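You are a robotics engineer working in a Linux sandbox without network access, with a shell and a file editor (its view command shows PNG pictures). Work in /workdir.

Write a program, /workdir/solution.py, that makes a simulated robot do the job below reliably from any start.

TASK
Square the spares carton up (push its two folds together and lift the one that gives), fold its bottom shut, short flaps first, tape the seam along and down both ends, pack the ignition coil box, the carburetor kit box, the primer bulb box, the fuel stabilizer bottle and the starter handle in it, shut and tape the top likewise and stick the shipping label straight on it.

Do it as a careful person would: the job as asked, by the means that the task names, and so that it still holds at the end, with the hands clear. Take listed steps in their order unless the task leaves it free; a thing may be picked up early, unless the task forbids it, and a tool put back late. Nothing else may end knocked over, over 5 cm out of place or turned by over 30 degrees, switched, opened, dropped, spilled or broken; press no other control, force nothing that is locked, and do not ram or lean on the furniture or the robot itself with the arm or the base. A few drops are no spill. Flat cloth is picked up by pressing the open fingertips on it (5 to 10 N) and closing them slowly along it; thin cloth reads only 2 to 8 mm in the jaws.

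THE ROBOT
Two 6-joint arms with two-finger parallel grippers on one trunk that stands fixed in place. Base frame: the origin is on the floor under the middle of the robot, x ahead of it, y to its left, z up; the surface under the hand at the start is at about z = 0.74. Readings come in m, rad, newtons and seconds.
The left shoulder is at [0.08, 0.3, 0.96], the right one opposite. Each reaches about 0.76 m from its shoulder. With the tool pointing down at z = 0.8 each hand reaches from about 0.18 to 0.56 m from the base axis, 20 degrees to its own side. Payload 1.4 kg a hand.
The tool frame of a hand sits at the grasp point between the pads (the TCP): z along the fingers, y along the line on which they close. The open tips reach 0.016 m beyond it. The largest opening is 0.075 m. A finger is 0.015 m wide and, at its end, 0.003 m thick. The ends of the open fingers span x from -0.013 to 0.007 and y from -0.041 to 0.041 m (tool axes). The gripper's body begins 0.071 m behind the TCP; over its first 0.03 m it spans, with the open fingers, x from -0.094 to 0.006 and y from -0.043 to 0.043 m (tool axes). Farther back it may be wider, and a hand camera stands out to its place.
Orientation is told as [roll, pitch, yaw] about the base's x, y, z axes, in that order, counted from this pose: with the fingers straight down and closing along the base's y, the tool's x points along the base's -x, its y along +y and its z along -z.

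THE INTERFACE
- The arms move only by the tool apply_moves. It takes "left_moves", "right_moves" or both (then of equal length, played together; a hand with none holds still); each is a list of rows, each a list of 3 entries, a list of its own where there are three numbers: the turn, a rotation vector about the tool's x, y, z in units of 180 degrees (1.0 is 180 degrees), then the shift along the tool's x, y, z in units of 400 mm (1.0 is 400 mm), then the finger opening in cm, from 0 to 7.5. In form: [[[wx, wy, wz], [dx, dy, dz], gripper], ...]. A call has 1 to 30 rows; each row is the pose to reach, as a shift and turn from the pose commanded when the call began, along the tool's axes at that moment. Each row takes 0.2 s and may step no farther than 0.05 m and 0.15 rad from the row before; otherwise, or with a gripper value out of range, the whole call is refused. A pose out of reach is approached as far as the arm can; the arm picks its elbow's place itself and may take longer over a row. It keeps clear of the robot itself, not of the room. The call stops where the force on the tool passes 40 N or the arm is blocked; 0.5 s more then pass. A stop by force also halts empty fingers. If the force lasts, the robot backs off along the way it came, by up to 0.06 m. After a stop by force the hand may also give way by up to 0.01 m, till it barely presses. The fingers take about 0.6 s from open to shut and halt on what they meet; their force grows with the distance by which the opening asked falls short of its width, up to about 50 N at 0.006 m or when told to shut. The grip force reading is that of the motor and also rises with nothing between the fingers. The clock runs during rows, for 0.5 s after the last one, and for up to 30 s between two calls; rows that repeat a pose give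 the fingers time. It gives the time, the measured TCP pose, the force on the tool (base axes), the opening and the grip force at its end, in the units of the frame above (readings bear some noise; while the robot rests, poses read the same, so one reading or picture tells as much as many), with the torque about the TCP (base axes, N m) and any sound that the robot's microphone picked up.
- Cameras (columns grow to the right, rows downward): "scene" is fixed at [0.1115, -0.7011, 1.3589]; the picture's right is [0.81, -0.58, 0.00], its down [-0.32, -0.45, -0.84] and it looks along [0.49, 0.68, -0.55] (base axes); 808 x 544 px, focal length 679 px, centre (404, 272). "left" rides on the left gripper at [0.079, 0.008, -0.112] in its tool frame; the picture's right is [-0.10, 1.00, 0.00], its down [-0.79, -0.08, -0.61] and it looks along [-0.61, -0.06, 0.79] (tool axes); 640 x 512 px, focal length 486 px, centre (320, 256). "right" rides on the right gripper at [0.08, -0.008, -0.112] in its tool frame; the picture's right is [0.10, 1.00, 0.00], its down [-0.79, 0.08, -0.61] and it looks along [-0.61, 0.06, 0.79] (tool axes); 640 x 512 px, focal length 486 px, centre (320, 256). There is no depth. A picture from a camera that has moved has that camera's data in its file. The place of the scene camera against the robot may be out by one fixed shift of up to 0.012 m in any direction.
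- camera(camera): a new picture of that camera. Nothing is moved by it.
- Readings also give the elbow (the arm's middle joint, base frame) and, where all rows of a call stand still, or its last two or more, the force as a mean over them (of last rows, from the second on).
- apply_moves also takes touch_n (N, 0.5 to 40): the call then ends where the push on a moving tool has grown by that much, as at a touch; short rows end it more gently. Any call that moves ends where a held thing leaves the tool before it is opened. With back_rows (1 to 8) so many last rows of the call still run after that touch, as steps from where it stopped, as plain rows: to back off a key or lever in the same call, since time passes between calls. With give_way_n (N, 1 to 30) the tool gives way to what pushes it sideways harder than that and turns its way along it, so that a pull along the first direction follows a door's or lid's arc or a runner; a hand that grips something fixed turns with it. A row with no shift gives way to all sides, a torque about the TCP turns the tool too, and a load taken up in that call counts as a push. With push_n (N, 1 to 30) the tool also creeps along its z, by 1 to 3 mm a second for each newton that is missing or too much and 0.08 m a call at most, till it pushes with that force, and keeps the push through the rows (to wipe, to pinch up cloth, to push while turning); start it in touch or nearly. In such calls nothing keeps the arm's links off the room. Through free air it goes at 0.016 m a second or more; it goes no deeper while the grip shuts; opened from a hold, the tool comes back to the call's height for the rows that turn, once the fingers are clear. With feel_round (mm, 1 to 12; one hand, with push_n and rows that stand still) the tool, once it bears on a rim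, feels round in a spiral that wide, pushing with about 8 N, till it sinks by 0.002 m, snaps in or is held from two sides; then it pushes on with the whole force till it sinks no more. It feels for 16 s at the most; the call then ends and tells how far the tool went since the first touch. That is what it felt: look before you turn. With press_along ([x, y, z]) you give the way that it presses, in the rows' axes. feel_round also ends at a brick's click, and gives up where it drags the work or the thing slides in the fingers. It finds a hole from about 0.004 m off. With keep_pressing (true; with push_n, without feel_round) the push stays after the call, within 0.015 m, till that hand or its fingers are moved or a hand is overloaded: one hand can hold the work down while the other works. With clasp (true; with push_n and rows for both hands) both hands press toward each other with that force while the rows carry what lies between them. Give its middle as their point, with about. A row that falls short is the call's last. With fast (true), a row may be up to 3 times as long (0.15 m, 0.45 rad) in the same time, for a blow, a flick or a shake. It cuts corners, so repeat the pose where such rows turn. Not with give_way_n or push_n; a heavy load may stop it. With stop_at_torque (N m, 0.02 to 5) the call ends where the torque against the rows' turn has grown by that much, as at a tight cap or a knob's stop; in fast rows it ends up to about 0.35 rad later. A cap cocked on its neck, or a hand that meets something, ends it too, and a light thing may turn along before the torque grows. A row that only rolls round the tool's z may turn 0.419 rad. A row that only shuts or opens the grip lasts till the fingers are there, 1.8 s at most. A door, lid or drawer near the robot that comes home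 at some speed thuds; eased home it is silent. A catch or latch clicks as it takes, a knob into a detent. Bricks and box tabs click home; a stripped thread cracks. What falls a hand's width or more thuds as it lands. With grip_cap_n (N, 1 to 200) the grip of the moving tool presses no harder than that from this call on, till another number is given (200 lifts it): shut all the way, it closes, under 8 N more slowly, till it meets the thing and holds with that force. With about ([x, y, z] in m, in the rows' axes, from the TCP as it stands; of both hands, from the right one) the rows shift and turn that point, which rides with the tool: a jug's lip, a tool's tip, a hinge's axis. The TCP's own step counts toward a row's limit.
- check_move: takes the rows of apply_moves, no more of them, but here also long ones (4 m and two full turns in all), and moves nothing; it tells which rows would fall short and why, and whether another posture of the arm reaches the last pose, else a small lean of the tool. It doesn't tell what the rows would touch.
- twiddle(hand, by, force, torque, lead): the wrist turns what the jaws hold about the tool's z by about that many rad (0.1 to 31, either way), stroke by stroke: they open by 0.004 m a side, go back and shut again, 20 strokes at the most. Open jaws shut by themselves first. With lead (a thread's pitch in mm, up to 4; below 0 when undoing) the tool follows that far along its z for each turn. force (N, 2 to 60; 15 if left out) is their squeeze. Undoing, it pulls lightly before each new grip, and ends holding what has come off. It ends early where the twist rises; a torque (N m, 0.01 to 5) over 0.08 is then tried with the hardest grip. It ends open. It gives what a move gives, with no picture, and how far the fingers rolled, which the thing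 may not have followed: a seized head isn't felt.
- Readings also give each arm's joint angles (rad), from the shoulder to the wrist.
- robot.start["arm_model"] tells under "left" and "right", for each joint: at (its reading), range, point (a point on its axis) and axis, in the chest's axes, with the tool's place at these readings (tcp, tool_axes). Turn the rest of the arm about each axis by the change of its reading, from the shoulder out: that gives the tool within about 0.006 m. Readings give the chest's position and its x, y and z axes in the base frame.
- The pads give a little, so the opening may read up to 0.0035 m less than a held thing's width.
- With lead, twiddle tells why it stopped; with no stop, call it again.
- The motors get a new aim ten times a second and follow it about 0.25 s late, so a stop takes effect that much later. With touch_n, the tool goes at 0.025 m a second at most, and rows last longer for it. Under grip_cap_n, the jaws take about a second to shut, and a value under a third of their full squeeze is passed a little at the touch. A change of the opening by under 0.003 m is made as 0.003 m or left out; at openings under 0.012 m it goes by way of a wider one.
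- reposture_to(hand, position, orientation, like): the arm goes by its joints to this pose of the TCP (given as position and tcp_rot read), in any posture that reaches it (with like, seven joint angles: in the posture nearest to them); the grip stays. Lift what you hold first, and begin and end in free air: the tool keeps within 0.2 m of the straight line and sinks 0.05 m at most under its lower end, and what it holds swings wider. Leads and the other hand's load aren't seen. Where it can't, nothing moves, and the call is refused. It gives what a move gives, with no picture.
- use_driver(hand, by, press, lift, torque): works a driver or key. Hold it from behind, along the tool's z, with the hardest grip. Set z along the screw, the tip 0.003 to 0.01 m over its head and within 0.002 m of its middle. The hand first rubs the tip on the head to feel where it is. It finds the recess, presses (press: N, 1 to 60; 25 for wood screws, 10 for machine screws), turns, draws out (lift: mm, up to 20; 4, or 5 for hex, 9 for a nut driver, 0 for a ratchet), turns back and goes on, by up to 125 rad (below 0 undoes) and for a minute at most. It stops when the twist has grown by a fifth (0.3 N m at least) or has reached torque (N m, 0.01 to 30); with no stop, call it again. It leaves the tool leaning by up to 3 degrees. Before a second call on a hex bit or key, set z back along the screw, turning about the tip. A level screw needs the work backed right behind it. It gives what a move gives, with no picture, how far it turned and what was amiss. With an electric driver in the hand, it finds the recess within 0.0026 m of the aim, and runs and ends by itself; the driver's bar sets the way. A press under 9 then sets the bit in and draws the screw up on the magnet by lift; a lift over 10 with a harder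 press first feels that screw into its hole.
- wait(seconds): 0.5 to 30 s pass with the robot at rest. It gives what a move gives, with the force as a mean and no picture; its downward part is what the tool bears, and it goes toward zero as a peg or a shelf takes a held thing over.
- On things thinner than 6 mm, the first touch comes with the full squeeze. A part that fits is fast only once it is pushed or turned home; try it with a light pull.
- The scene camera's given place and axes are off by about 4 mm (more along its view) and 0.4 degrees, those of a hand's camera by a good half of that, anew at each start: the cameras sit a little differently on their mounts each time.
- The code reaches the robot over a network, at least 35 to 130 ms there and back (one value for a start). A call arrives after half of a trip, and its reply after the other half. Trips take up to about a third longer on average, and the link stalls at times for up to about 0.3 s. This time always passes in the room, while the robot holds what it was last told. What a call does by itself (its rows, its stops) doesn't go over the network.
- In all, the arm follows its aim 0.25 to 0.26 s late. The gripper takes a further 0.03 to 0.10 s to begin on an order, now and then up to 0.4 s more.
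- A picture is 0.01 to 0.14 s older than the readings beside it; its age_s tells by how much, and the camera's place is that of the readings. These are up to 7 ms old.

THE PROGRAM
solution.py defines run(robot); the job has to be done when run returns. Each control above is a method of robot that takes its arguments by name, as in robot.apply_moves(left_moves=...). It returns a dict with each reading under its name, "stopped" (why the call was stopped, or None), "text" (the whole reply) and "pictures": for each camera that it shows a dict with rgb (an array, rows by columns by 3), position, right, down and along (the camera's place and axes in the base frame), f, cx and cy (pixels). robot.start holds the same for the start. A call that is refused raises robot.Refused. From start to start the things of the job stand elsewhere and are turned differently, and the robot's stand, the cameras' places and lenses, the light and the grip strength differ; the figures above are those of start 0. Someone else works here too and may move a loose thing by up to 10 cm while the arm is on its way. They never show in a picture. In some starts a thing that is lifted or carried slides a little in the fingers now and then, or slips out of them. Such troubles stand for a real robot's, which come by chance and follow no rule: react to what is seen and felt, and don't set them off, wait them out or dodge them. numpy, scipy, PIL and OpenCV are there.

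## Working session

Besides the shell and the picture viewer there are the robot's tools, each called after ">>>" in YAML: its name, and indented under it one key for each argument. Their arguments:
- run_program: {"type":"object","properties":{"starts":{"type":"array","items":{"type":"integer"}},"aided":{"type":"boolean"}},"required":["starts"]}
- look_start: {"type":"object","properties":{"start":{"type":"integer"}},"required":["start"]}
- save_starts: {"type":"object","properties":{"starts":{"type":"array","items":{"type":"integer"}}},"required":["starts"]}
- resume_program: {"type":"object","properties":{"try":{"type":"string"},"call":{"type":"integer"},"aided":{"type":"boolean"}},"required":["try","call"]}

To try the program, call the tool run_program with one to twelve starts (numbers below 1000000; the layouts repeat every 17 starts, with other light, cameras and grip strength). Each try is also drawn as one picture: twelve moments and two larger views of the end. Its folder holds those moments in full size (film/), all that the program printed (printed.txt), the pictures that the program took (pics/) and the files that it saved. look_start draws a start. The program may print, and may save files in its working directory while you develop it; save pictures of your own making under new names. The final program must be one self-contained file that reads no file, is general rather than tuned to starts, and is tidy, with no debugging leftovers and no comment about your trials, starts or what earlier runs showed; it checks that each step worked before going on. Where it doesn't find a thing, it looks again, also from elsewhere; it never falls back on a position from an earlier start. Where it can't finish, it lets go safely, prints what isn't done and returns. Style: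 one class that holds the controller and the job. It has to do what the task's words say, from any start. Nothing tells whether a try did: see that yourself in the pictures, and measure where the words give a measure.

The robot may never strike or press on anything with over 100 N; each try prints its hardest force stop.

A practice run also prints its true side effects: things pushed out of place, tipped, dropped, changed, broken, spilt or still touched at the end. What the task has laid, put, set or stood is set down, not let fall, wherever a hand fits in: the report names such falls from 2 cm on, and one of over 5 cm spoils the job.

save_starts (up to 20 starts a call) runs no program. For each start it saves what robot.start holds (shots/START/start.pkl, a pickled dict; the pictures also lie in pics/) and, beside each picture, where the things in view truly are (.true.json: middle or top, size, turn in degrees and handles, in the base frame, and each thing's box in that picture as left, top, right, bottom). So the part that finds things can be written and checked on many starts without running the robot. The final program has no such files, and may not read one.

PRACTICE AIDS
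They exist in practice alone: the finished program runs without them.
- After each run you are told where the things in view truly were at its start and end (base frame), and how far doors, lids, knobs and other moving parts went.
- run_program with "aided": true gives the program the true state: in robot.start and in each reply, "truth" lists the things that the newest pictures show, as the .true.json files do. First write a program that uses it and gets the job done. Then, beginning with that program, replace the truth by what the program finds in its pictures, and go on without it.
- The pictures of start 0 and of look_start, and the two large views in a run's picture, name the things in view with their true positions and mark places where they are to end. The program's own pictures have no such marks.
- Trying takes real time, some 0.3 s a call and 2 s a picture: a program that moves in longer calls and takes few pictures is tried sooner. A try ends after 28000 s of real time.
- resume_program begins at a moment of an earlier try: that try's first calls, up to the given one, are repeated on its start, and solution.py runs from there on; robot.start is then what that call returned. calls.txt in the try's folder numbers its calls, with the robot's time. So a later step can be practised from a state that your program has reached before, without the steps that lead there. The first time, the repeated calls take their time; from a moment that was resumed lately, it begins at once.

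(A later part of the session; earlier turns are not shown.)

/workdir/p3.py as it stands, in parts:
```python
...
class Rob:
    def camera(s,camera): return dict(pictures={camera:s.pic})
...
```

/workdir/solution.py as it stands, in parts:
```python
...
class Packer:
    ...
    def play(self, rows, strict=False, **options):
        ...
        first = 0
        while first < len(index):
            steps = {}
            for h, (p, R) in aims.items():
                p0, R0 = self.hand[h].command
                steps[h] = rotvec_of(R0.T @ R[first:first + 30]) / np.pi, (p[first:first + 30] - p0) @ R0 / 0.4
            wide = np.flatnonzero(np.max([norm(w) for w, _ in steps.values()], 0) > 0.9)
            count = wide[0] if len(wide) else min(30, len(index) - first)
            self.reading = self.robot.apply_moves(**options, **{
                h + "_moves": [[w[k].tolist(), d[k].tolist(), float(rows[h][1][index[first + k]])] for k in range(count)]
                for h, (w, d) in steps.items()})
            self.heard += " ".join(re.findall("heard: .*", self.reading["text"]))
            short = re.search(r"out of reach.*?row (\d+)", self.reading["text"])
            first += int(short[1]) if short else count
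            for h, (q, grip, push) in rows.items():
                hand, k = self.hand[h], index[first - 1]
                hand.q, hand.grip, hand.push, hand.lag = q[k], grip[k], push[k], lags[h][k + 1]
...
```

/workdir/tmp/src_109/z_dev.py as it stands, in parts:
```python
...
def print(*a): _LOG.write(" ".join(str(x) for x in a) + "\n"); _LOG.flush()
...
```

View /workdir/v/a.png

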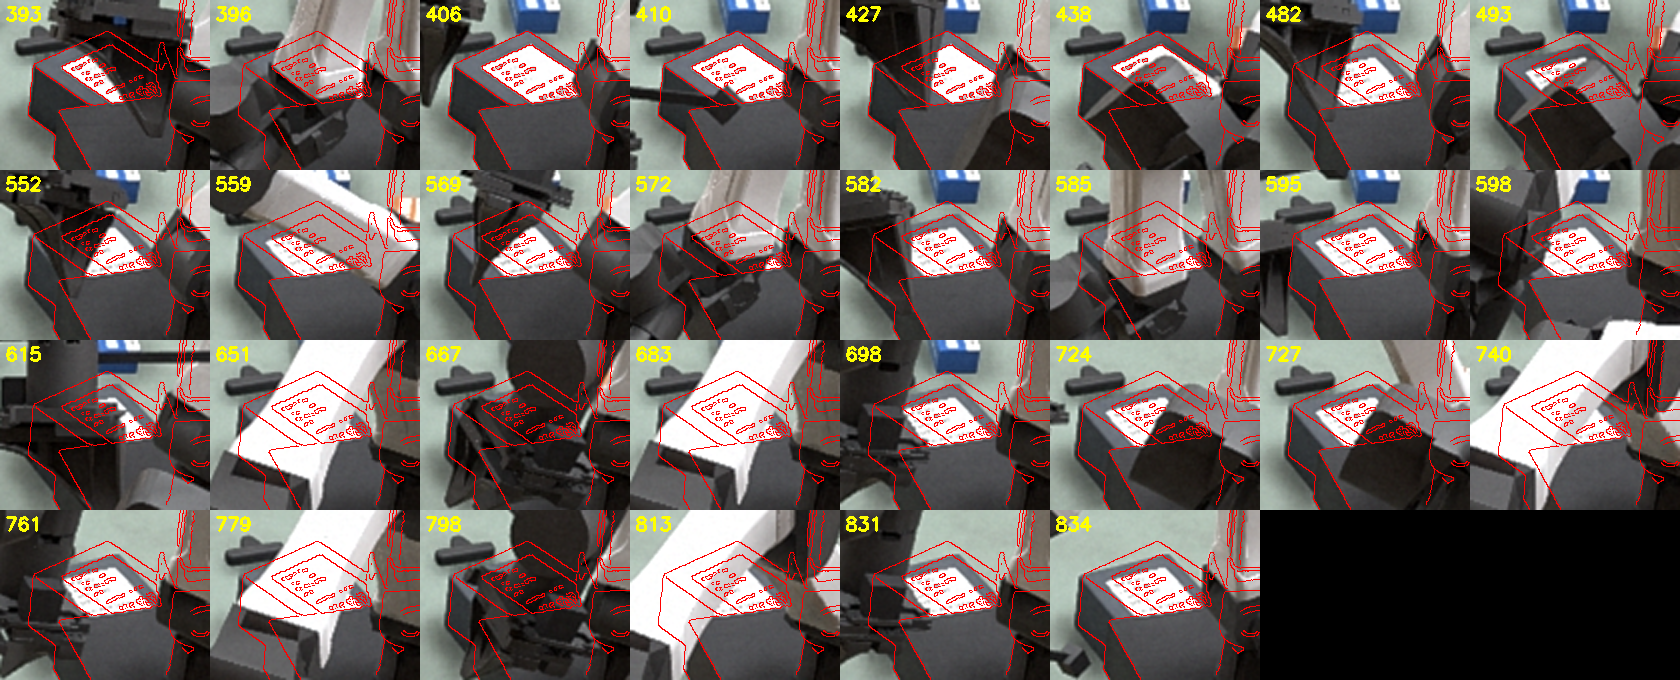

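```bash
cd /workdir; P=runs/110_start185/pics; L=$(ls $P | grep png | awk -F_ '$1>=428 && $1<=495' | sed "s#^#$P/#"); echo $L | sed "s#$P/##g"; python3 mont.py v/a.png 4 0.55 $L; sed -n 75,135p src/h_tape.py; sed -n 175,330p src/d_move.py
```

```text
431_right.png 438_scene.png 439_left.png 440_right.png 479_left.png 481_right.png 482_scene.png 485_right.png 493_scene.png 494_left.png 495_right.png
        (top, along), (far, over, near) = seam(self.carton), tape_way(self.carton)
        across, aside = np.cross(UP, along), GUN_SAG + (0, 0, 0.006, -0.006)[self.runs % 4]
        shift = aside * across - 0.004 * UP

        def at(spot, normal, gap=0.0, force=0.0, drag=0.0, lean=None):
            p, R = gun_pose(GUN_GRASP, self.carton, spot, normal, gap, lean)
            return p + shift, R, 0, drag * np.cross(across, normal) - force * normal

        def backed(way, **options):
            self.move({"right": way, "left": [(None, None, None, -14 * UP - 0.7 * w[3] * vec(1, 1, 0)) for w in way]},
                      strict=False, **options)

        def touched(spot, normal):
            """How far along the face the roller is from a spot on it; the shift takes up how far it is off its line."""
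            off = self.point("right") - shift - spot - ROLLER_RADIUS * normal
            print(f"   #{self.n} run {(spot + off - top) @ along:.3f} {(spot + off - top)[2]:.3f} n {off @ normal * 1e3:.1f} side {(off + shift) @ across * 1e3:.1f} Fn {-self.felt('right') @ normal:.1f} drag {self.felt('right') @ np.cross(across, normal):.1f} sh {(1e3 * shift).round()}")  #D
            shift[:] += 0.8 * normal * np.clip(off @ normal, -0.008, 0.008) - 0.4 * across * ((off + shift) @ across - aside)
            return off @ np.cross(across, normal)

        def land(spot, normal):
            self.settle("right", within=0.002)
            backed([at(spot, normal, 0.004), at(spot, normal, 0, ROLLER_FORCE)], speed=0.03, hold=2)
            touched(spot, normal)
            backed([at(spot, normal, 0, ROLLER_FORCE)], hold=2)

        def roll(goal, normal):
            """Rolls on in steps till it is near the goal, and gives the spot reached.

            It pushes the harder the longer the roller sticks, and aims as much short as the roller ran ahead of its last aim."""
            onward, before, aimed, urge = np.cross(across, normal), -9, 9, 0
            for _ in range(20):
                run = touched(goal, normal)
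                if run > -0.005:
                    return goal + run * onward
                before, urge = run, (urge + 1) * (run < before + 0.004)
                aimed = min(run + 0.03, 0.001 - np.clip(run - aimed, 0, 0.009))
                spots = goal + np.outer(np.linspace(run, aimed, 4)[1:], onward)
                backed([at(spot, normal, 0, ROLLER_FORCE, 1 + min(urge, 6)) for spot in spots], speed=0.05)
            raise RuntimeError("the tape gun doesn't roll on")

        def finish(face, following):
            (_, last, normal), (first, _, onward) = face, following
            spot, edge = roll(last, normal), last + BRINK * onward
            arc = [at(edge, normal * cos(angle) + onward * sin(angle), 0.006) for angle in (0, 30, 60, 90)]
            backed([at(spot, normal), at(spot, normal, 0.006), *arc, at(first, onward, 0.006)], speed=0.04)
            land(first, onward)

        self.travel("right", *at(*far[::2], 0.012)[:3])
        self.see_held("right")  #D
        self.heard, self.runs = "", self.runs + 1
        land(*far[::2])
        self.trace("touch")  #D
        finish(far, over)
        roll(top - 0.02 * along, UP)
        self.trace("half")  #D
        if "rip" not in self.sounds():
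            raise RuntimeError("the tape didn't stick")
        self.hold_aside([self.balls("right", self.solve("right", *pose)[0]) for pose in gun_poses(GUN_GRASP, self.carton)[5:]])
        finish(over, near)
        spot = roll(*near[1:])
        self.sounds()
                raise RuntimeError(f"the {h} hand can't reach where it has to go")
            rows[h] = q, grip, push
        self.play(rows, strict, **options)

    def settle(self, *hands, within=0.0012, rounds=3):
        """Trims the aims till the hands have come to rest where they should, unless they bear on something."""
        for _ in range(rounds):
            rows = {}
            for h in hands:
                hand, (p, R) = self.hand[h], self.aim(h)
                if norm(self.point(h) - p - R @ hand.contact) > within and norm(vec(*self.reading[h + "_ft_force"])) < 14:
                    miss = hand.q - self.posture(h)
                    hand.trim = hand.trim + np.where(np.abs(miss) > 0.0015, miss, 0)
                    rows[h] = np.array([hand.q] * 2), [hand.grip] * 2, np.array([hand.push] * 2)
            if not rows or not self.play(rows):
                return

    def nudge(self, h, shift=ZERO, grip=None, push=None, **options):
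        self.move({h: [(self.aim(h)[0] + shift, None, grip, push)]}, **options)

    def wait(self, seconds):
        self.reading = self.robot.wait(seconds=seconds)

    # ------------------------------------------------------------ keeping clear

    def obstacles(self, *without):
        things = {name: body_of(name, thing) for name, thing in self.things.items()}
        things["carton"] = panels(self.carton) if self.carton else []
        return FURNITURE + [box for name, boxes in things.items() if name not in without for box in boxes]

    def balls(self, h, q=None, grip=None):
        hand = self.hand[h]
        carried = np.r_[hand_balls(SIDE[h], hand.grip if grip is None else grip), hand.held]
        return arm_balls(self.arm[h], hand.q if q is None else q, carried)

    @staticmethod
    def gaps(balls, boxes, other=None):
        """How far each ball (n, m) is from the boxes and from the other arm's balls."""
        centres, radii = balls
        low, high = centres.min((0, 1)) - 0.09, centres.max((0, 1)) + 0.09
        near = [b for b in boxes if (np.abs(b[0] - (low + high) / 2) < (high - low) / 2 + np.abs(b[1]) @ b[2]).all()]
        gap = box_distance(centres, near).min(-1) if near else np.full(centres.shape[:2], 0.1)
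        if other is not None:
            there, sizes = other[0][0], other[1]
            square = (centres ** 2).sum(-1)[..., None] - 2 * centres @ there.T + (there ** 2).sum(-1)
            gap = np.minimum(gap, (np.sqrt(np.maximum(square, 0)) - sizes).min(-1) - 0.008)
        hand = centres[:, :-ARM_BALLS]
        columns = np.hypot(hand[..., 0] - COLUMN[0], np.abs(hand[..., 1]) - COLUMN[1]) - 0.075
        gap[:, :-ARM_BALLS] = np.minimum(gap[:, :-ARM_BALLS], columns + np.maximum(hand[..., 2] - 1.05, 0))
        return gap - radii

    def ease(self, h, p, R, grip, boxes, touched=(), other=None):
        """Rates tool poses: 1 and more is at ease, under 0 is out of reach or in the way of something.

        The fingertips may touch the boxes named so, and the rest of the hand needs less room the nearer it is to them."""
        q, margin = self.solve(h, p, R)
        rating = (margin - 0.02) / 0.12
        for chunk in np.array_split(np.flatnonzero(rating > 0), 1 + (rating > 0).sum() // 200):
            if len(chunk):
                balls = self.balls(h, q[chunk], grip)
                away = norm(balls[0][0][:, None] - balls[0][0][:4]).min(1)
                need = np.minimum(0.002 + 0.2 * away, 0.015)
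                room = np.minimum(self.gaps(balls, boxes, other) / np.maximum(need, 0.006),
                                  np.where(away > 0, (self.gaps(balls, touched) + 0.001) / need, 9))
                rating[chunk] = np.minimum(rating[chunk], room.min(1))
        return rating

    def best(self, h, stages, costs, grip=0):
        """The best candidate and its worth. A stage: the candidates' poses, the boxes to avoid and to touch, other balls."""
        rating, costs = np.full(len(costs), 1.3), costs + 0.15 * min(self.failures, 4) * self.random.random(len(costs))
        for p, R, *_ in stages:
            rating = np.minimum(rating, (self.solve(h, p, R)[1] - 0.02) / 0.12)
        order = np.argsort(costs - rating)
        order = order[rating[order] > 0]
        found, worth = None, -np.inf
        for first in range(0, len(order), 150):
            keep = order[first:first + 150]
            for p, R, *around in stages:
                keep = keep[(rating[keep] > 0) & (rating[keep] - costs[keep] > worth)]
                if len(keep):
                    rating[keep] = np.minimum(rating[keep], self.ease(h, p[keep], R[keep], grip, *around))
            for k in keep[rating[keep] > 0]:
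                if rating[k] - costs[k] > worth:
                    found, worth = k, rating[k] - costs[k]
        return found, worth

    def share(self, options, stages_of):
        """The best of several options {hand: its part in a job}, with each hand's candidate, and its worth."""
        found, worth = None, -np.inf
        for option in options:
            alone = {h: self.best(h, *stages_of(option, h)) for h in option}
            first = min(option, key=lambda h: alone[h][1])
            picks, least = {first: alone[first][0]}, alone[first][1]
            if least > worth and OTHER[first] in option:
                k, (stages, costs) = picks[first], stages_of(option, OTHER[first])
                others = [self.balls(first, self.solve(first, p[k], R[k])[0], 0) for p, R, *_ in stages_of(option, first)[0]]
                picks[OTHER[first]], second = self.best(OTHER[first], [(*s, other) for s, other in zip(stages, others)], costs)
                least = min(least, second)
            if least > worth:
                found, worth = (option, picks), least
        return found, worth

    def route(self, h, goal, grip, without=()):
        """Postures that lead to the goal posture clear of everything, or None. What the hand holds is carried low."""
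        arm, start, boxes, other = self.arm[h], self.hand[h].q, self.obstacles(*without), self.balls(OTHER[h])
        grip = max(grip, self.hand[h].grip)
        ends = self.balls(h, np.array([start, goal]), grip)
        end_gaps = self.gaps(ends, boxes, other)

        def line(a, b):
            return np.linspace(a, b, int(np.abs(b - a).max() / 0.04) + 2)[1:]

        def margins(q):
            return inverse(arm, *forward(arm, q)[:2])[1]

        def clear(q, room):
            balls = self.balls(h, q, grip)
            need = np.min([gap - 0.002 + 0.15 * norm(balls[0] - at) for at, gap in zip(ends[0], end_gaps)], 0)
            return (self.gaps(balls, boxes, other) > np.minimum(need, room)).all(1) & (margins(q) > min(0.08, least) - 0.01)

        def backed_off(q):
            p, R = self.pose_at(h, q)
            shifts = [d * way for d in (0.04, 0.08, 0.12, 0.16) for way in (UP, -R[:, 2], unit(UP - R[:, 2]))]
            near, margin = self.solve(h, p + np.array(shifts), np.array([R] * len(shifts)))
            return near[margin > 0.02]

        def stations(count, room):
            """Postures with room to spare round the straight way, half of them not far over the table."""
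            shares = np.clip(self.random.uniform(-0.3, 1.3, (2 * count, 1)), 0, 1)
            q = start + (goal - start) * shares + self.random.normal(0, 0.55 * self.random.random((2 * count, 1)), (2 * count, 6))
            p, R, _, _ = forward(arm, q[count:])
            q[count:] = inverse(arm, np.c_[p[:, :2], self.random.uniform(0.85, 1.15, count)], R)[0]
            q = np.clip(q, arm.range[:, 0] + 0.05, arm.range[:, 1] - 0.05)
            return [posture for part in np.array_split(q, count // 100) for posture in part[clear(part, room + 0.013)]]

        def shortest(nodes, room):
            lengths = (np.abs(nodes[:, None] - nodes) * vec(2, 2, 1.5, 1, 1, 0.8)).max(2)
            high = 5 * np.maximum(forward(arm, nodes)[0][:, 2] - 0.95, 0) * bool(self.hand[h].load)
            linked = lengths <= np.sort(lengths)[:, :30].max(1, keepdims=True)
            costs, tried = csr_matrix((linked | linked.T) * (lengths + 0.1) * (1 + high + high[:, None])), set()
            for _ in range(400):
                onward, way = dijkstra(costs, indices=1, return_predecessors=True)[1], [0]
                while way[-1] not in (1, -9999):
                    way.append(onward[way[-1]])
                if way[-1] != 1:
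                    return None
                for a, b in set(zip(way, way[1:])) - tried:
                    tried.add((a, b))
                    if not clear(line(nodes[a], nodes[b]), room).all():
                        costs[a, b] = costs[b, a] = np.inf
                        way = []
                if way:
                    return np.concatenate([line(nodes[a], nodes[b]) for a, b in zip(way, way[1:])])
            return None

        least = margins(np.array([start, goal])).min()
```

View /workdir/v/a.png

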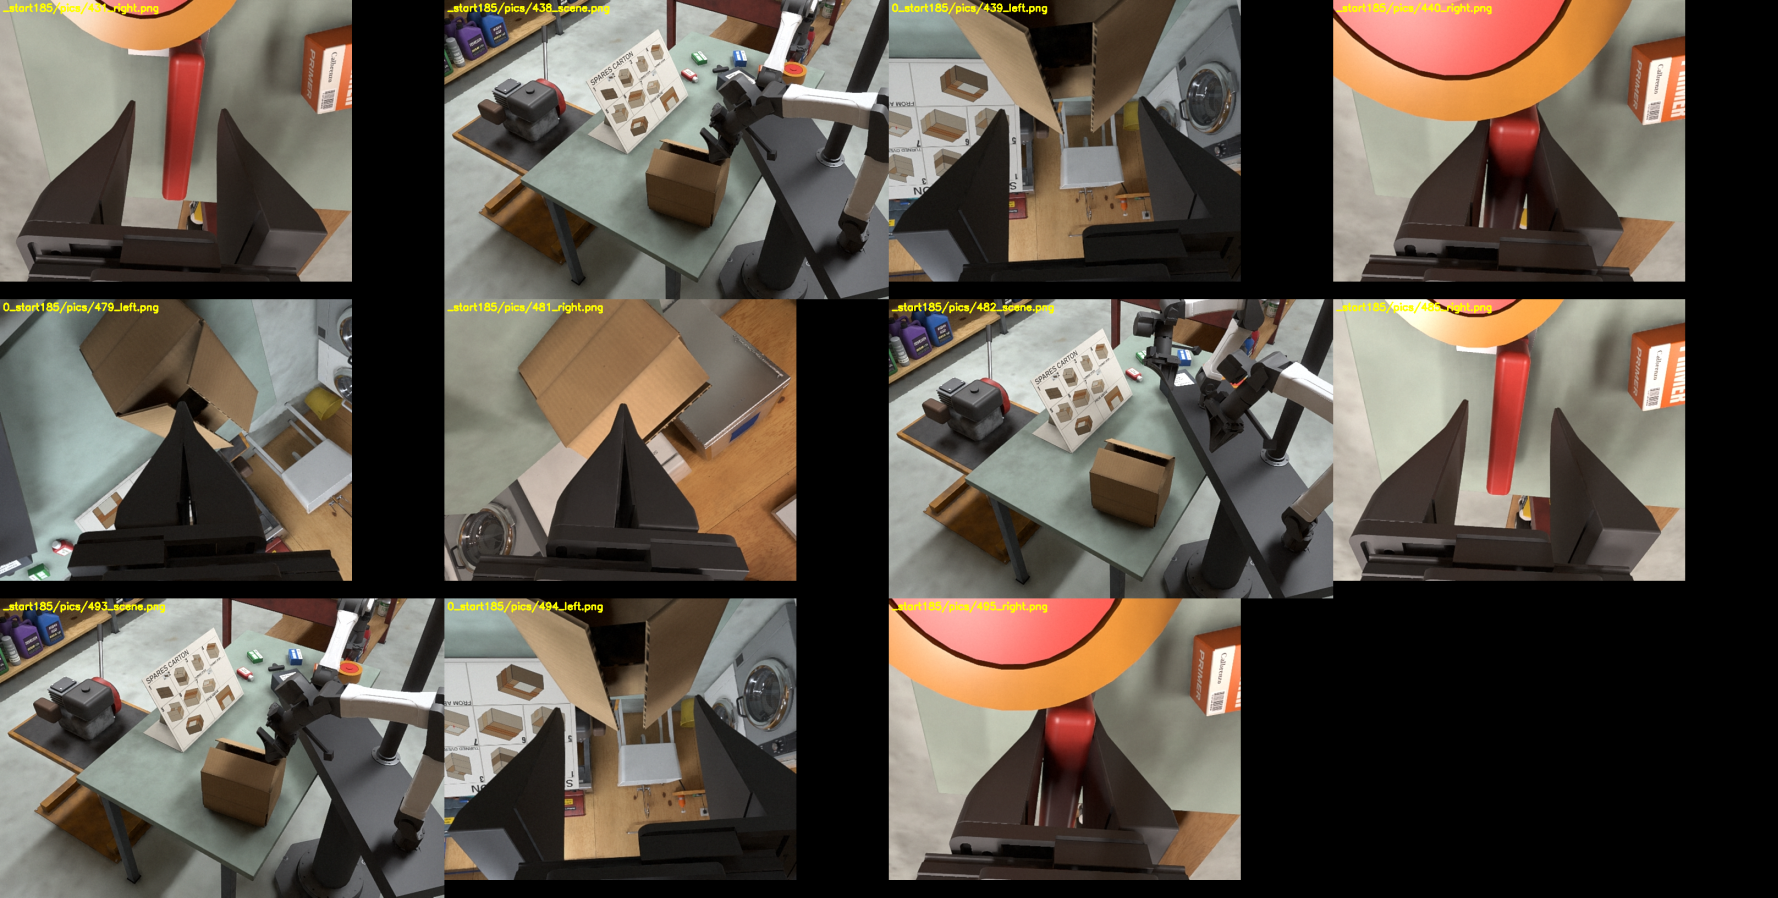

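```bash
cd /workdir; sed -n 330,420p src/d_move.py; sed -n 135,185p src/h_tape.py; grep -n "def see_held" -A28 src/e_look.py; grep -n "def approach" -A32 src/e_look.py
```

```text
        least = margins(np.array([start, goal])).min()
        for count, room in ((300, 0.034), (300, 0.022), (700, 0.022)):
            if clear(line(start, goal), room).all():
                return line(start, goal)
            way = shortest(np.array([start, goal, *backed_off(start), *backed_off(goal), *stations(count, room)]), room)
            if way is not None:
                return way
        return None

    def travel(self, h, p, R, grip=None, without=()):
        """Takes a hand to a pose through free air."""
        hand = self.hand[h]
        grip = hand.grip if grip is None else grip
        goal, margin = self.solve(h, p, R)
        for _ in range(3 if margin[0] > -0.02 else 0):
            way = self.route(h, goal[0], grip, without)
            if way is None:
                self.back_off(h)
                continue
            way = np.r_[[hand.q], way]
            places, axes, _, _ = forward(self.arm[h], way)
            steps = np.max([norm(np.diff(places, axis=0)) / 0.045, np.abs(np.diff(way, axis=0)).max(1) / 0.14,
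                            norm(rotvec_of(axes[:-1].transpose(0, 2, 1) @ axes[1:])) / 0.135], 0)
            run = np.r_[0, np.cumsum(steps + 1e-9)]
            at = np.r_[np.linspace(0, max(run[-1] - 0.4, 0), int(run[-1]) + 2)[1:], run[-1]]
            q = np.stack([np.interp(at, run, joint) for joint in way.T], 1)
            hand.trim = np.zeros(6)
            if self.play({h: (q, [grip] * len(q), np.zeros((len(q), 3)))}):
                return
        raise RuntimeError(f"the {h} hand found no free way")

    def reach(self, ways):
        """Takes the hands to the beginnings of their ways on the carton, in whichever order works."""
        for first in sorted(ways, key=lambda h: norm(self.aim(OTHER[h])[0] - ways[h][0][0]), reverse=True):
            if len(ways) > 1 and self.route(first, self.solve(first, *ways[first][0][:2])[0][0], ways[first][0][2]) is not None:
                break
        else:
            self.park(OTHER[first])
        for h in sorted(ways, key=lambda h: h != first):
            self.travel(h, *ways[h][0][:3])
        self.check_carton()

    def back_off(self, h):
        """Takes a hand's push off, and the hand a little way back from what it touches."""
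        (p, R), ways = self.pose(h), unit(np.delete(CUBE, 13, 0))
        worth = ways @ unit(UP - R[:, 2] - unit(self.hand[h].push))
        for distance in (0.01, 0.02, 0.04):
            q, margin = self.solve(h, p + distance * ways, np.array([R] * len(ways)))
            gaps = self.gaps(self.balls(h, q), self.obstacles(), self.balls(OTHER[h])).min(1)
            worth = worth + 40 * np.minimum(gaps, 0.015) + 20 * np.minimum(margin, 0)
        self.move({h: [(p, R, None, ZERO), (p + 0.04 * ways[worth.argmax()],)]}, speed=0.05, strict=False)

    def park(self, h):
        out = 35 * SIDE[h]
        self.travel(h, COLUMN * vec(1, SIDE[h], 1) + 0.25 * level(out) + 1.05 * UP, about(UP, out) @ about(Y, -25) @ DOWN)
        self.sounds()
        for lean in (-35, -30, -25, -20):
            backed([at(spot, along, 0, ROLLER_FORCE, lean=lean)], speed=0.05)
            if "snap" in self.sounds():
                break
        self.sealed.add(end)
        backed([at(spot, along, lean=lean), at(spot, along, 0.03, lean=lean)], speed=0.04)
        self.move({"left": [(None, None, None, ZERO), (self.aim("left")[0] + 0.03 * UP,)]}, speed=0.06)

    def sounds(self):
        """What has been heard since this was last asked."""
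        heard, self.heard = self.heard, ""
        return heard

    def hold_aside(self, gun_ways):
        """The left hand leaves the seam, which the tape holds by now, and presses on the carton beside it."""
        (top, along), (p, R) = seam(self.carton), self.aim("left")
        side, boxes = np.cross(along, UP), self.obstacles("carton")
        self.move({"left": [(p, R, None, ZERO), (p + 0.012 * UP,), (p + 0.012 * UP + 0.04 * side - 0.04 * R[:, 2],)]}, speed=0.06)
        spots = touching(top + 0.055 * side - 0.03 * along, UP, self.turns)
        k, _ = self.best("left", [(spots + rise * UP, self.turns, boxes, panels(self.carton), other)
                                  for rise, other in [(0.03, gun_ways[0])] + [(0, other) for other in gun_ways]],
                         0.5 * (1 + self.turns[:, 2, 2]))
        if k is None:
            raise RuntimeError("the left hand can't hold the carton beside the seam")
        self.travel("left", spots[k] + 0.03 * UP, self.turns[k], 0)
        self.move({"left": [(spots[k],), (None, None, None, -12 * UP)]}, speed=0.05)
296:    def see_held(self, h):
297-        """Looks how far a spare sits off its planned place between the fingers."""
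298-        name, (place, axes) = self.hand[h].load, self.hand[h].grasp
299-
300-        def grasp(change):
301-            return place + axes @ vec(change[0], 0, change[1]), axes @ about(Y, change[2])
302-
303-        if name in SPARES:
304-            change, share, _ = fit(lambda trial: parts_of(name, self.held_thing(h, grasp(trial))), ZERO, vec(0.008, 0.005, 6),
305-                                   [self.photo(h, held=False)], NEAR, FURNITURE)
306-            print("   held", name[:7], f"#{self.n}", change, round(share, 2))  #D
307-            if share > 0.8:
308-                self.hold(h, name, grasp(0.7 * change[0] * X))
281:    def approach(self, h, name, grasp, grip):
282-        """Takes a hand to a pose that is given in a thing's axes, and makes sure from there where the thing lies."""
283-        old = self.things[name]
284-        self.travel(h, *gripping(old, grasp), grip)
285-        pictures, spread = [self.photo(h)], (0.008, 0.008, 8, 0.006)
286-        (thing, share), *others = [self.match(name, pose, pictures, spread=spread) for pose in [old] + twins(name, old)]
287-        print("   approach", name[:7], self.off(name, old), "->", self.off(name, thing), "dz %.0f" % (1e3 * (thing.origin[2] - TABLE)), round(share, 2), thing.seen, [round(o[1], 2) for o in others])  #D
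288-        if share > max([0.6] + [other - 0.15 for _, other in others]) and apart(thing, old) < 0.015:
289-            self.things[name] = thing
290-            return
291-        self.doubts[name] += 1
292-        if apart(self.see(name, h), old) > 0.015:
293-            raise RuntimeError(f"the {name} wasn't where it had been")
294-        self.travel(h, *gripping(self.things[name], grasp), grip)
295-
296-    def see_held(self, h):
297-        """Looks how far a spare sits off its planned place between the fingers."""
298-        name, (place, axes) = self.hand[h].load, self.hand[h].grasp
299-
300-        def grasp(change):
301-            return place + axes @ vec(change[0], 0, change[1]), axes @ about(Y, change[2])
302-
303-        if name in SPARES:
304-            change, share, _ = fit(lambda trial: parts_of(name, self.held_thing(h, grasp(trial))), ZERO, vec(0.008, 0.005, 6),
305-                                   [self.photo(h, held=False)], NEAR, FURNITURE)
306-            print("   held", name[:7], f"#{self.n}", change, round(share, 2))  #D
307-            if share > 0.8:
308-                self.hold(h, name, grasp(0.7 * change[0] * X))
```

```bash
cd /workdir; sed -n 398,452p runs/110_start185/calls.txt | sed 's/apply_moves/m/' | tr '\n' ';'; cat > e50.py <<'EOF'
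import numpy as np, cv2
def run(robot):
    print({k: v for k, v in robot.start.items() if k.startswith("right_") or k == "t"})
    for c in ("scene", "right", "left"):
        r = robot.camera(camera=c)
        for t in r.get("truth", []):
            if "gun" in t["name"] or "feeder" in t["name"]: print(c, {k: v for k, v in t.items() if k != "box"})
EOF
cp e50.py solution.py
```

```text
398 784.1 s m;399 785.8 s m;400 788.0 s m;401 789.0 s m;402 790.4 s m;403 793.5 s m;404 793.6 s camera;405 793.7 s camera;406 793.9 s camera;407 798.5 s m;408 805.7 s m;409 808.9 s m;410 809.9 s m;411 811.0 s m;412 812.0 s m;413 814.0 s m;414 815.2 s m;415 816.8 s m;416 818.1 s m;417 821.5 s m;418 822.5 s m;419 823.5 s m;420 824.5 s m;421 826.4 s m;422 827.6 s m;423 829.5 s m;424 831.6 s m;425 833.4 s m;426 835.0 s m;427 836.7 s m;428 843.8 s m;429 848.6 s m;430 849.5 s m;431 850.5 s m;432 851.5 s m;433 852.8 s m;434 853.8 s m;435 854.8 s m;436 855.8 s m;437 857.0 s m;438 858.0 s m;439 859.0 s m;440 860.5 s m;441 861.9 s m;442 862.9 s m;443 865.0 s m;444 865.1 s camera;445 870.2 s m;446 870.3 s camera;447 870.5 s camera;448 874.8 s m;449 879.9 s m;450 880.0 s camera;451 881.3 s m;452 882.3 s m;
```

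>>> resume_program:
  try: "110_start185"
  call: 409
  aided: true

```text
start 185: the program ran to its end; ended at 809 s after 3 calls; force stops 0; side effects: spares carton back bottom is still touched; spares carton front bottom is still touched; spares gun is still touched; picture: runs/111_start185/film.png
truly, at the start (base frame, m): spares carton middle [0.301, -0.247, 0.742], turned -125.0 degrees; ignition coil box middle [0.477, -0.168, 0.758], turned 41.0 degrees; spares carton inside top [0.266, -0.223, 0.818], turned -125.0 degrees; carburetor kit box middle [0.6, -0.028, 0.752], turned 48.0 degrees; primer bulb box middle [0.513, 0.047, 0.756], turned 43.0 degrees; fuel stabilizer bottle middle [0.357, 0.067, 0.753], turned -119.0 degrees; starter handle middle [0.368, -0.039, 0.75], turned 42.0 degrees; shipping label middle [0.053, -0.526, 0.815], turned -157.0 degrees; spares carton back top flap middle [0.287, -0.42, 0.751], turned to 0.0 degrees (shut 90.0, open 0.0); spares carton back wall middle [0.216, -0.37, 0.751], turned to 178.0 degrees (shut 90.0, open 0.0); spares carton front top flap middle [0.372, -0.296, 0.742], turned to 0.0 degrees (shut 90.0, open 0.0); spares carton left top flap middle [0.386, -0.269, 0.748], turned to 0.0 degrees (shut 90.0, open 0.0); spares carton left wall middle [0.318, -0.222, 0.748], turned to 2.0 degrees (shut 90.0, open 0.0); spares carton back bottom flap middle [0.145, -0.321, 0.751], turned to 0.0 degrees (shut 90.0, open 0.0); spares carton front bottom flap middle [0.23, -0.198, 0.742], turned to 0.0 degrees (shut 90.0, open 0.0); leaflet middle [0.486, -0.491, 0.873], turned -137.0 degrees
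truly, at the end (base frame, m): spares carton middle [0.373, -0.089, 0.864], turned -34.0 degrees; ignition coil box middle [-0.032, -0.762, 0.758], turned -101.0 degrees; spares carton inside top [0.416, -0.026, 0.906], turned -34.0 degrees; fuel stabilizer bottle middle [0.226, -0.688, 0.753], turned 115.0 degrees; starter handle middle [0.078, -0.718, 0.75], turned 2.0 degrees; shipping label middle [0.074, -0.506, 0.815], turned -171.0 degrees; spares carton left bottom flap middle [0.36, 0.012, 0.905], turned to 94.3 degrees (shut 90.0, open 0.0); spares carton left wall middle [0.329, 0.034, 0.864], turned to 89.2 degrees (shut 90.0, open 0.0); red tape gun middle [0.56, -0.129, 1.006], turned 57.0 degrees; spares carton front bottom flap middle [0.394, -0.058, 0.912], turned to 90.5 degrees (shut 90.0, open 0.0); spares carton back bottom flap middle [0.44, 0.005, 0.912], turned to 90.5 degrees (shut 90.0, open 0.0); spares carton back wall middle [0.461, 0.036, 0.864], turned to 90.8 degrees (shut 90.0, open 0.0); spares carton left top flap middle [0.33, 0.034, 0.782], turned to 1.2 degrees (shut 90.0, open 0.0); spares carton right bottom flap middle [0.474, -0.065, 0.906], turned to 93.0 degrees (shut 90.0, open 0.0); spares carton back top flap middle [0.461, 0.036, 0.778], turned to 0.3 degrees (shut 90.0, open 0.0); spares carton right wall middle [0.505, -0.087, 0.864], turned to 89.2 degrees (shut 90.0, open 0.0)
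truly, parts that move: spares carton back top flap turns from 90 (shut) to 0 (open) degrees: 0 at the start, -0.1 to 1.1 on the way, 0.3 at the end; spares carton back wall turns from 90 (shut) to 0 (open) degrees: 178 at the start, 45.2 to 178 on the way, 90.8 at the end; spares carton front top flap turns from 90 (shut) to 0 (open) degrees: 0 at the start, 0 to 2.1 on the way, 1.7 at the end; spares carton left top flap turns from 90 (shut) to 0 (open) degrees: 0 at the start, 0 to 3.3 on the way, 1.2 at the end; spares carton left wall turns from 90 (shut) to 0 (open) degrees: 2 at the start, 2 to 134.8 on the way, 89.2 at the end; spares carton back bottom flap turns from 90 (shut) to 0 (open) degrees: 0 at the start, -0.2 to 90.5 on the way, 90.5 at the end; spares carton front bottom flap turns from 90 (shut) to 0 (open) degrees: 0 at the start, -0.6 to 90.5 on the way, 90.5 at the end; spares carton left bottom flap turns from 90 (shut) to 0 (open) degrees: 0 at the start, 0 to 156.1 on the way, 94.3 at the end
{'t': 808.9, 'right_position': [0.5473, -0.1212, 1.0504], 'right_tcp_rot': [-1.934, -1.529, 2.878], 'right_ft_force': [3.2, 0.8, -4.9], 'right_wrist_torque': [0.02, 0.06, 0.03], 'right_width': 0.0218, 'right_grasp_force': 50.0, 'right_joint angles': [0.115, 0.293, 0.0, 2.025, -0.77, 0.742, -0.023], 'right_elbow': [0.156, -0.2889, 1.2129]}
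scene {'name': 'red tape gun', 'centre': [0.56, -0.129, 1.006], 'size': [0.307, 0.125, 0.058], 'yaw': 57.0, 'tilt': 104, 'foot_top_z': [0.849, 1.162], 'handles': [[0.534, -0.137, 1.097]]}
right {'name': 'red tape gun', 'centre': [0.56, -0.129, 1.006], 'size': [0.307, 0.125, 0.058], 'yaw': 57.0, 'tilt': 104, 'foot_top_z': [0.849, 1.162], 'handles': [[0.534, -0.137, 1.097]]}
left {'name': 'red tape gun', 'centre': [0.56, -0.129, 1.006], 'size': [0.307, 0.125, 0.058], 'yaw': 57.0, 'tilt': 104, 'foot_top_z': [0.849, 1.162], 'handles': [[0.534, -0.137, 1.097]]}
```

```bash
cd /workdir; python3 mk.py; cmp solution.py tmp/final_109.py && echo restored
cat src/b_things.py | sed -n 1,140p; cat fk.py p16.sh; ls
```

```text
2426 lines; long: []
restored


# ---------------------------------------------------------------- the things of the job

LENGTH, WIDTH, HEIGHT, CARD, FLAP = 0.21, 0.15, 0.096, 0.0035, 0.075
FLAT = vec((LENGTH + WIDTH) / 2 + CARD, HEIGHT / 2 + FLAP, 1)
BOTTOM, TOP = 0, 1
LONG, SHORT = (0, 2), (1, 3)

# The torques (N m) that bend the long and the short flaps, and the stretches (degrees) and speeds in which the fold is lifted.
CREASE = (0.3, 0.23)
LIFTS = (5, 10, 0.015), (15, 25, 0.03), (30, 45, 0.05), (50, 70, 0.06), (75, 100, 0.05)

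# The table, the robot's stand and its pole, as boxes.
FURNITURE = [(vec(0.5, 0, TABLE - 0.05), np.eye(3), vec(0.6, 0.9, 0.05)),
             (vec(0.05, 0, 0.8), np.eye(3), vec(0.125, 0.445, 0.065)),
             (vec(0, 0, 1.3), np.eye(3), vec(0.05, 0.05, 0.5))]

# The tape gun as it lies on its side: x from the handle to the roller, z up from the table. The roller's middle is
# given as it sags when the gun is held by its handle.
ROLLER, ROLLER_RADIUS = vec(0.1425, -0.048, 0.024), 0.012
ROLL, HANDLE = vec(0.039, 0.008, 0.031), vec(-0.0875, -0.0185, 0.0285)
GUN_BOXES = [(HANDLE, np.eye(3), vec(0.066, 0.011, 0.017)), (ROLL, np.eye(3), vec(0.05, 0.05, 0.027)),
             (vec(0.115, -0.027, 0.028), about(UP, -40), vec(0.047, 0.017, 0.028))]
GUN_BALLS = np.array([(*(HANDLE + x * X), 0.018) for x in (-0.05, -0.02, 0.01, 0.04)]
                     + [(*(ROLL + 0.036 * level(a) + z * UP), 0.018) for a in range(0, 360, 45) for z in (-0.012, 0.012)]
                     + [(*(ROLLER + vec(x, y, z)), 0.012) for x, y in ((0, 0), (-0.022, 0.016), (-0.045, 0.025))
                        for z in (-0.011, 0.007, 0.021)])
GUN_GRASP = vec(-0.04, -0.0185, 0.023), np.diag([1.0, -1.0, -1.0])

# How far the roller goes down the ends and how near to an edge, how hard it presses, and how the gun's nose
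# leads (degrees) at places along the seam.
LEGS, BRINK, ROLLER_FORCE, GUN_SAG = 0.046, 0.01, 5.5, 0.007
LEANS = [-0.1, -0.02, 0.1, 0.12], [0, -5, -44, -48]


def make_spare(size, slot, stretch, width):
    size = vec(*size)
    balls = np.c_[CUBE[1::3] * (size - size[2]) / 2 + size[2] / 2 * UP, np.full(9, size[2] / 2 + 0.002)]
    return SimpleNamespace(size=size, slot=vec(*slot), stretch=stretch, width=width, squeeze=15, weight=0.7,
                           middle=size[2] / 2 * UP, balls=balls)


# The spares in the order of packing: the size (the jaws close along y), the place on the carton's floor (along,
# across, up), and the stretch of x and the width at which to grip. What is tall goes to the middle, so that the
# short flaps can be creased down into the carton.
SPARES = {"carburetor kit box": make_spare((0.075, 0.048, 0.024), (-0.045, -0.032, 0), (-0.024, 0.024), 0.048),
          "fuel stabilizer bottle": make_spare((0.088, 0.044, 0.026), (0.046, -0.032, 0), (-0.026, 0.006), 0.044),
          "ignition coil box": make_spare((0.085, 0.052, 0.036), (0, 0.031, 0), (-0.02, 0.02), 0.052),
          "primer bulb box": make_spare((0.05, 0.04, 0.032), (0, -0.039, 0.026), (-0.008, 0.008), 0.04),
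          "starter handle": make_spare((0.044, 0.078, 0.02), (0, 0.029, 0.036), (0.013, 0.013), 0.0245)}
WARES = SPARES | {"tape gun": SimpleNamespace(width=0.023, squeeze=200, weight=4.5, middle=vec(0.022, -0.006, 0.028),
                                              balls=GUN_BALLS)}

# The label's feeder has its front toward -y, and the label juts out over it. A label that is held droops by so many degrees.
LABEL, LABEL_END = vec(0.076, 0.114, 0), vec(0, -0.083, 0.075)
PEEL, CORNER_PEEL = vec(0, -0.072, 0.054), vec(0, -0.025, 0.075)
LAYING = (45, 0.03), (5,), (5, 0.03, 0.04)
FEEDER_EDGE, LABEL_ASIDE, DROOP = vec(0, -0.06, 0.074), 0.028, 14
LABEL_BOX = (LABEL_END + LABEL[1] / 2 * Y, np.eye(3), LABEL / 2 + 0.0002 * UP)
SHAPES = {name: [(spare.size[2] / 2 * UP, np.eye(3), spare.size / 2)] for name, spare in SPARES.items()}
SHAPES["starter handle"] = [(vec(-0.012, 0, 0.01), np.eye(3), vec(0.01, 0.039, 0.01)),
                            (vec(0.01, 0, 0.01), np.eye(3), vec(0.012, 0.0105, 0.008))]
SHAPES["tape gun"] = GUN_BOXES
SHAPES["label feeder"] = [(0.0375 * UP, np.eye(3), vec(0.06, 0.059, 0.0375)), LABEL_BOX]
SHAPES["label"] = [LABEL_BOX]
SHAPES["leaflet"] = [(vec(0, -0.048, 0.133), about(X, 70), vec(0.21, 0.141, 0.003)),
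                     (vec(0, 0.048, 0.133), about(X, -70), vec(0.215, 0.15, 0.004)),
                     (0.06 * UP, np.eye(3), vec(0.21, 0.05, 0.06))]
SHAPES["unknown"] = [(vec(0.3, 0, 0.8), np.eye(3), vec(0.8, 0.9, 0.05)), (vec(0.7, 0, 0.8), np.eye(3), vec(0.36, 0.9, 0.2))]


def disc(centre, radius, half_height):
    return [(centre, about(UP, a), vec(radius * cos(11), radius * sin(15), half_height)) for a in range(0, 180, 30)]


# What the things look like: their parts, each with its colours. The first colour tells the thing from the others.
LOOKS = {name: [([(*SHAPES[name][0][:2], SHAPES[name][0][2] - 0.0006)], key + " grey white")]
         for name, key in zip(SPARES, ("green", "red", "blue", "orange card", "dark"))}
LOOKS["fuel stabilizer bottle"] = [([(vec(-0.01, 0, 0.013), np.eye(3), vec(0.0335, 0.0215, 0.0105)),
                                     (vec(0.0335, 0, 0.013), np.eye(3), vec(0.0095, 0.0087, 0.008))], "red grey white"),
                                   ([(vec(-0.01, 0, 0.025), np.eye(3), vec(0.0245, 0.0137, 0.001))], "white")]
LOOKS["starter handle"] = [([(vec(-0.012, 0, 0.0115), np.eye(3), vec(0.0085, 0.0365, 0.005))]
                            + [(vec(0.008, s * 0.005, 0.011), about(UP, -s * 17), vec(0.012, 0.005, 0.005))
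                               for s in (-1, 1)], "dark")]
LOOKS["leaflet"] = [(SHAPES["leaflet"][:1], "white card")]
LOOKS["label feeder"] = [([(vec(0, 0.003, 0.0365), np.eye(3), vec(0.0575, 0.053, 0.036)), LABEL_BOX], "dark grey white"),
                         ([LABEL_BOX], "white")]
LOOKS["tape gun"] = [([(HANDLE, np.eye(3), vec(0.065, 0.01, 0.015))], "red"), (disc(ROLL, 0.053, 0.024), "card red orange")]
LOOKS["label"] = [([LABEL_BOX], "white")]

# The ways in which things can rest on the table.
RESTS = dict.fromkeys(LOOKS, [np.eye(3)]) | dict.fromkeys(SPARES, [np.eye(3), about(X, -90), about(Y, -90)])
RESTS["tape gun"] = [np.eye(3), about(X, 180)]
ON_TABLE = ["tape gun", "label feeder", "leaflet", *list(SPARES)[::-1]]


def make_thing(origin, axes):
    return SimpleNamespace(origin=origin, axes=axes)


def make_carton(origin, axes, skew=90.0):
    """A carton: x along it, z to its top, the front wall at +y. Flaps: bottom and top of front, right, back, left."""
    return SimpleNamespace(origin=origin, axes=axes, skew=skew, flaps=np.zeros((2, 4)), taped=())


def altered(thing, **changes):
    return SimpleNamespace(**{**vars(thing), **changes})


def shifted(thing, change):
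    """The thing, shifted by x, y and turned about the upright by so many degrees."""
    return altered(thing, origin=thing.origin + vec(*change[:2], 0), axes=about(UP, change[2]) @ thing.axes)


def levelled(thing):
    """Upright axes with the thing's heading."""
    return about(UP, heading(thing.axes[:, 0]))


def bent(carton, end, flaps, angle):
    angles = carton.flaps.copy()
    angles[end, list(flaps)] = angle
    return altered(carton, flaps=angles)


def walls(carton):
    """For each wall: its middle, the direction along it, the direction into the carton and half its length."""
    rise = WIDTH * vec(cos(carton.skew), -sin(carton.skew), 0)
    a, b = -LENGTH / 2 * X, LENGTH / 2 * X
    corners = carton.origin + (np.array([a, b, b + rise, a + rise, a]) - rise / 2) @ carton.axes.T
    along = unit(np.diff(corners, axis=0))
    inward = np.cross(along, carton.axes[:, 2])
    return (corners[:-1] + corners[1:]) / 2 - inward * CARD / 2, along, inward, vec(LENGTH, WIDTH, LENGTH, WIDTH) / 2


def flap_frame(carton, end, wall, angle):
    """A flap's hinge, the direction from there to its edge, and its outer face's normal."""
    middle, _, inward, _ = walls(carton)
    out = (2 * end - 1) * carton.axes[:, 2]
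"""python fk.py START : runs solution.py on the kinematic stand-in"""
import sys,runpy,time,os,fake,lay
os.chdir('/workdir'); st=int(sys.argv[1]); T=list(lay.truth(st).values()); os.makedirs('tmp/f',exist_ok=True); os.chdir('tmp/f')
G=runpy.run_path('/workdir/solution.py'); t=time.time()
try: G['run'](fake.Fake(G,st,truth=T))
finally: print(open('log.txt').read()[-int(sys.argv[2]) if len(sys.argv)>2 else -6000:]); print('cpu',round(time.time()-t,1))
#!/bin/bash
a=(); b=(); i=0; for s in "$@"; do if ((i++ % 2)); then b+=($s); else a+=($s); fi; done
(python3 p16.py ${a[@]} > tmp/o1.txt 2>&1 &  python3 p16.py ${b[@]} > tmp/o2.txt 2>&1; wait); cat tmp/o1.txt tmp/o2.txt | sed 's/#1000000//g;s/  */ /g' | cut -c1-${W:-260}
__pycache__
b.sh
b2.sh
dat.py
e1.py
e10.py
e11.py
e12.py
e12b.py
e13.py
e14.py
e14b.py
e15.py
e16.py
e17.py
e18.py
e19.py
e2.py
e20.py
e21.py
e22.py
e23.py
e24.py
e25.py
e26.py
e27.py
e28.py
e29.py
e3.py
e30.py
e31.py
e32.py
e33.py
e34.py
e35.py
e4.py
e40.py
e41.py
e42.py
e43.py
e44.py
e5.py
e50.py
e6.py
e7.py
e8.py
e9.py
ed.py
f12.py
fake.py
fk.py
geo.py
kin.py
la.sh
lay.py
lg.sh
lib.py
lint.py
lt.sh
m.sh
mk.py
mont.py
p1.py
p10.py
p11.py
p12.py
p13.py
p14.py
p15.py
p16.py
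p16.sh
p17.py
p18.py
p19.py
p2.py
p20.py
p21.py
p22.py
p23.py
p24.py
p25.py
p26.py
p27.py
p28.py
p29.py
p3.py
p30.py
p31.py
p32.py
p33.py
p34.py
p35.py
p36.py
p37.py
p38.py
p39.py
p4.py
p40.py
p41.py
p42.py
p43.py
p44.py
p45.py
p46.py
p47.py
p48.py
p49.py
p5.py
p50.py
p51.py
p52.py
p53.py
p54.py
p55.py
p56.py
p57.py
p58.py
p59.py
p6.py
p60.py
p61.py
p62.py
p7.py
p70.py
p71.py
p72.py
p73.py
p74.py
p8.py
p9.py
pics
plot.py
pv.py
q1.py
q2.py
q3.py
rs.sh
runs
shots
solution.py
src
start0
sub.py
t1.py
t2.py
t3.py
t3b.py
t4.py
t5.py
t6.py
tmp
tp.py
v
vis.py
```

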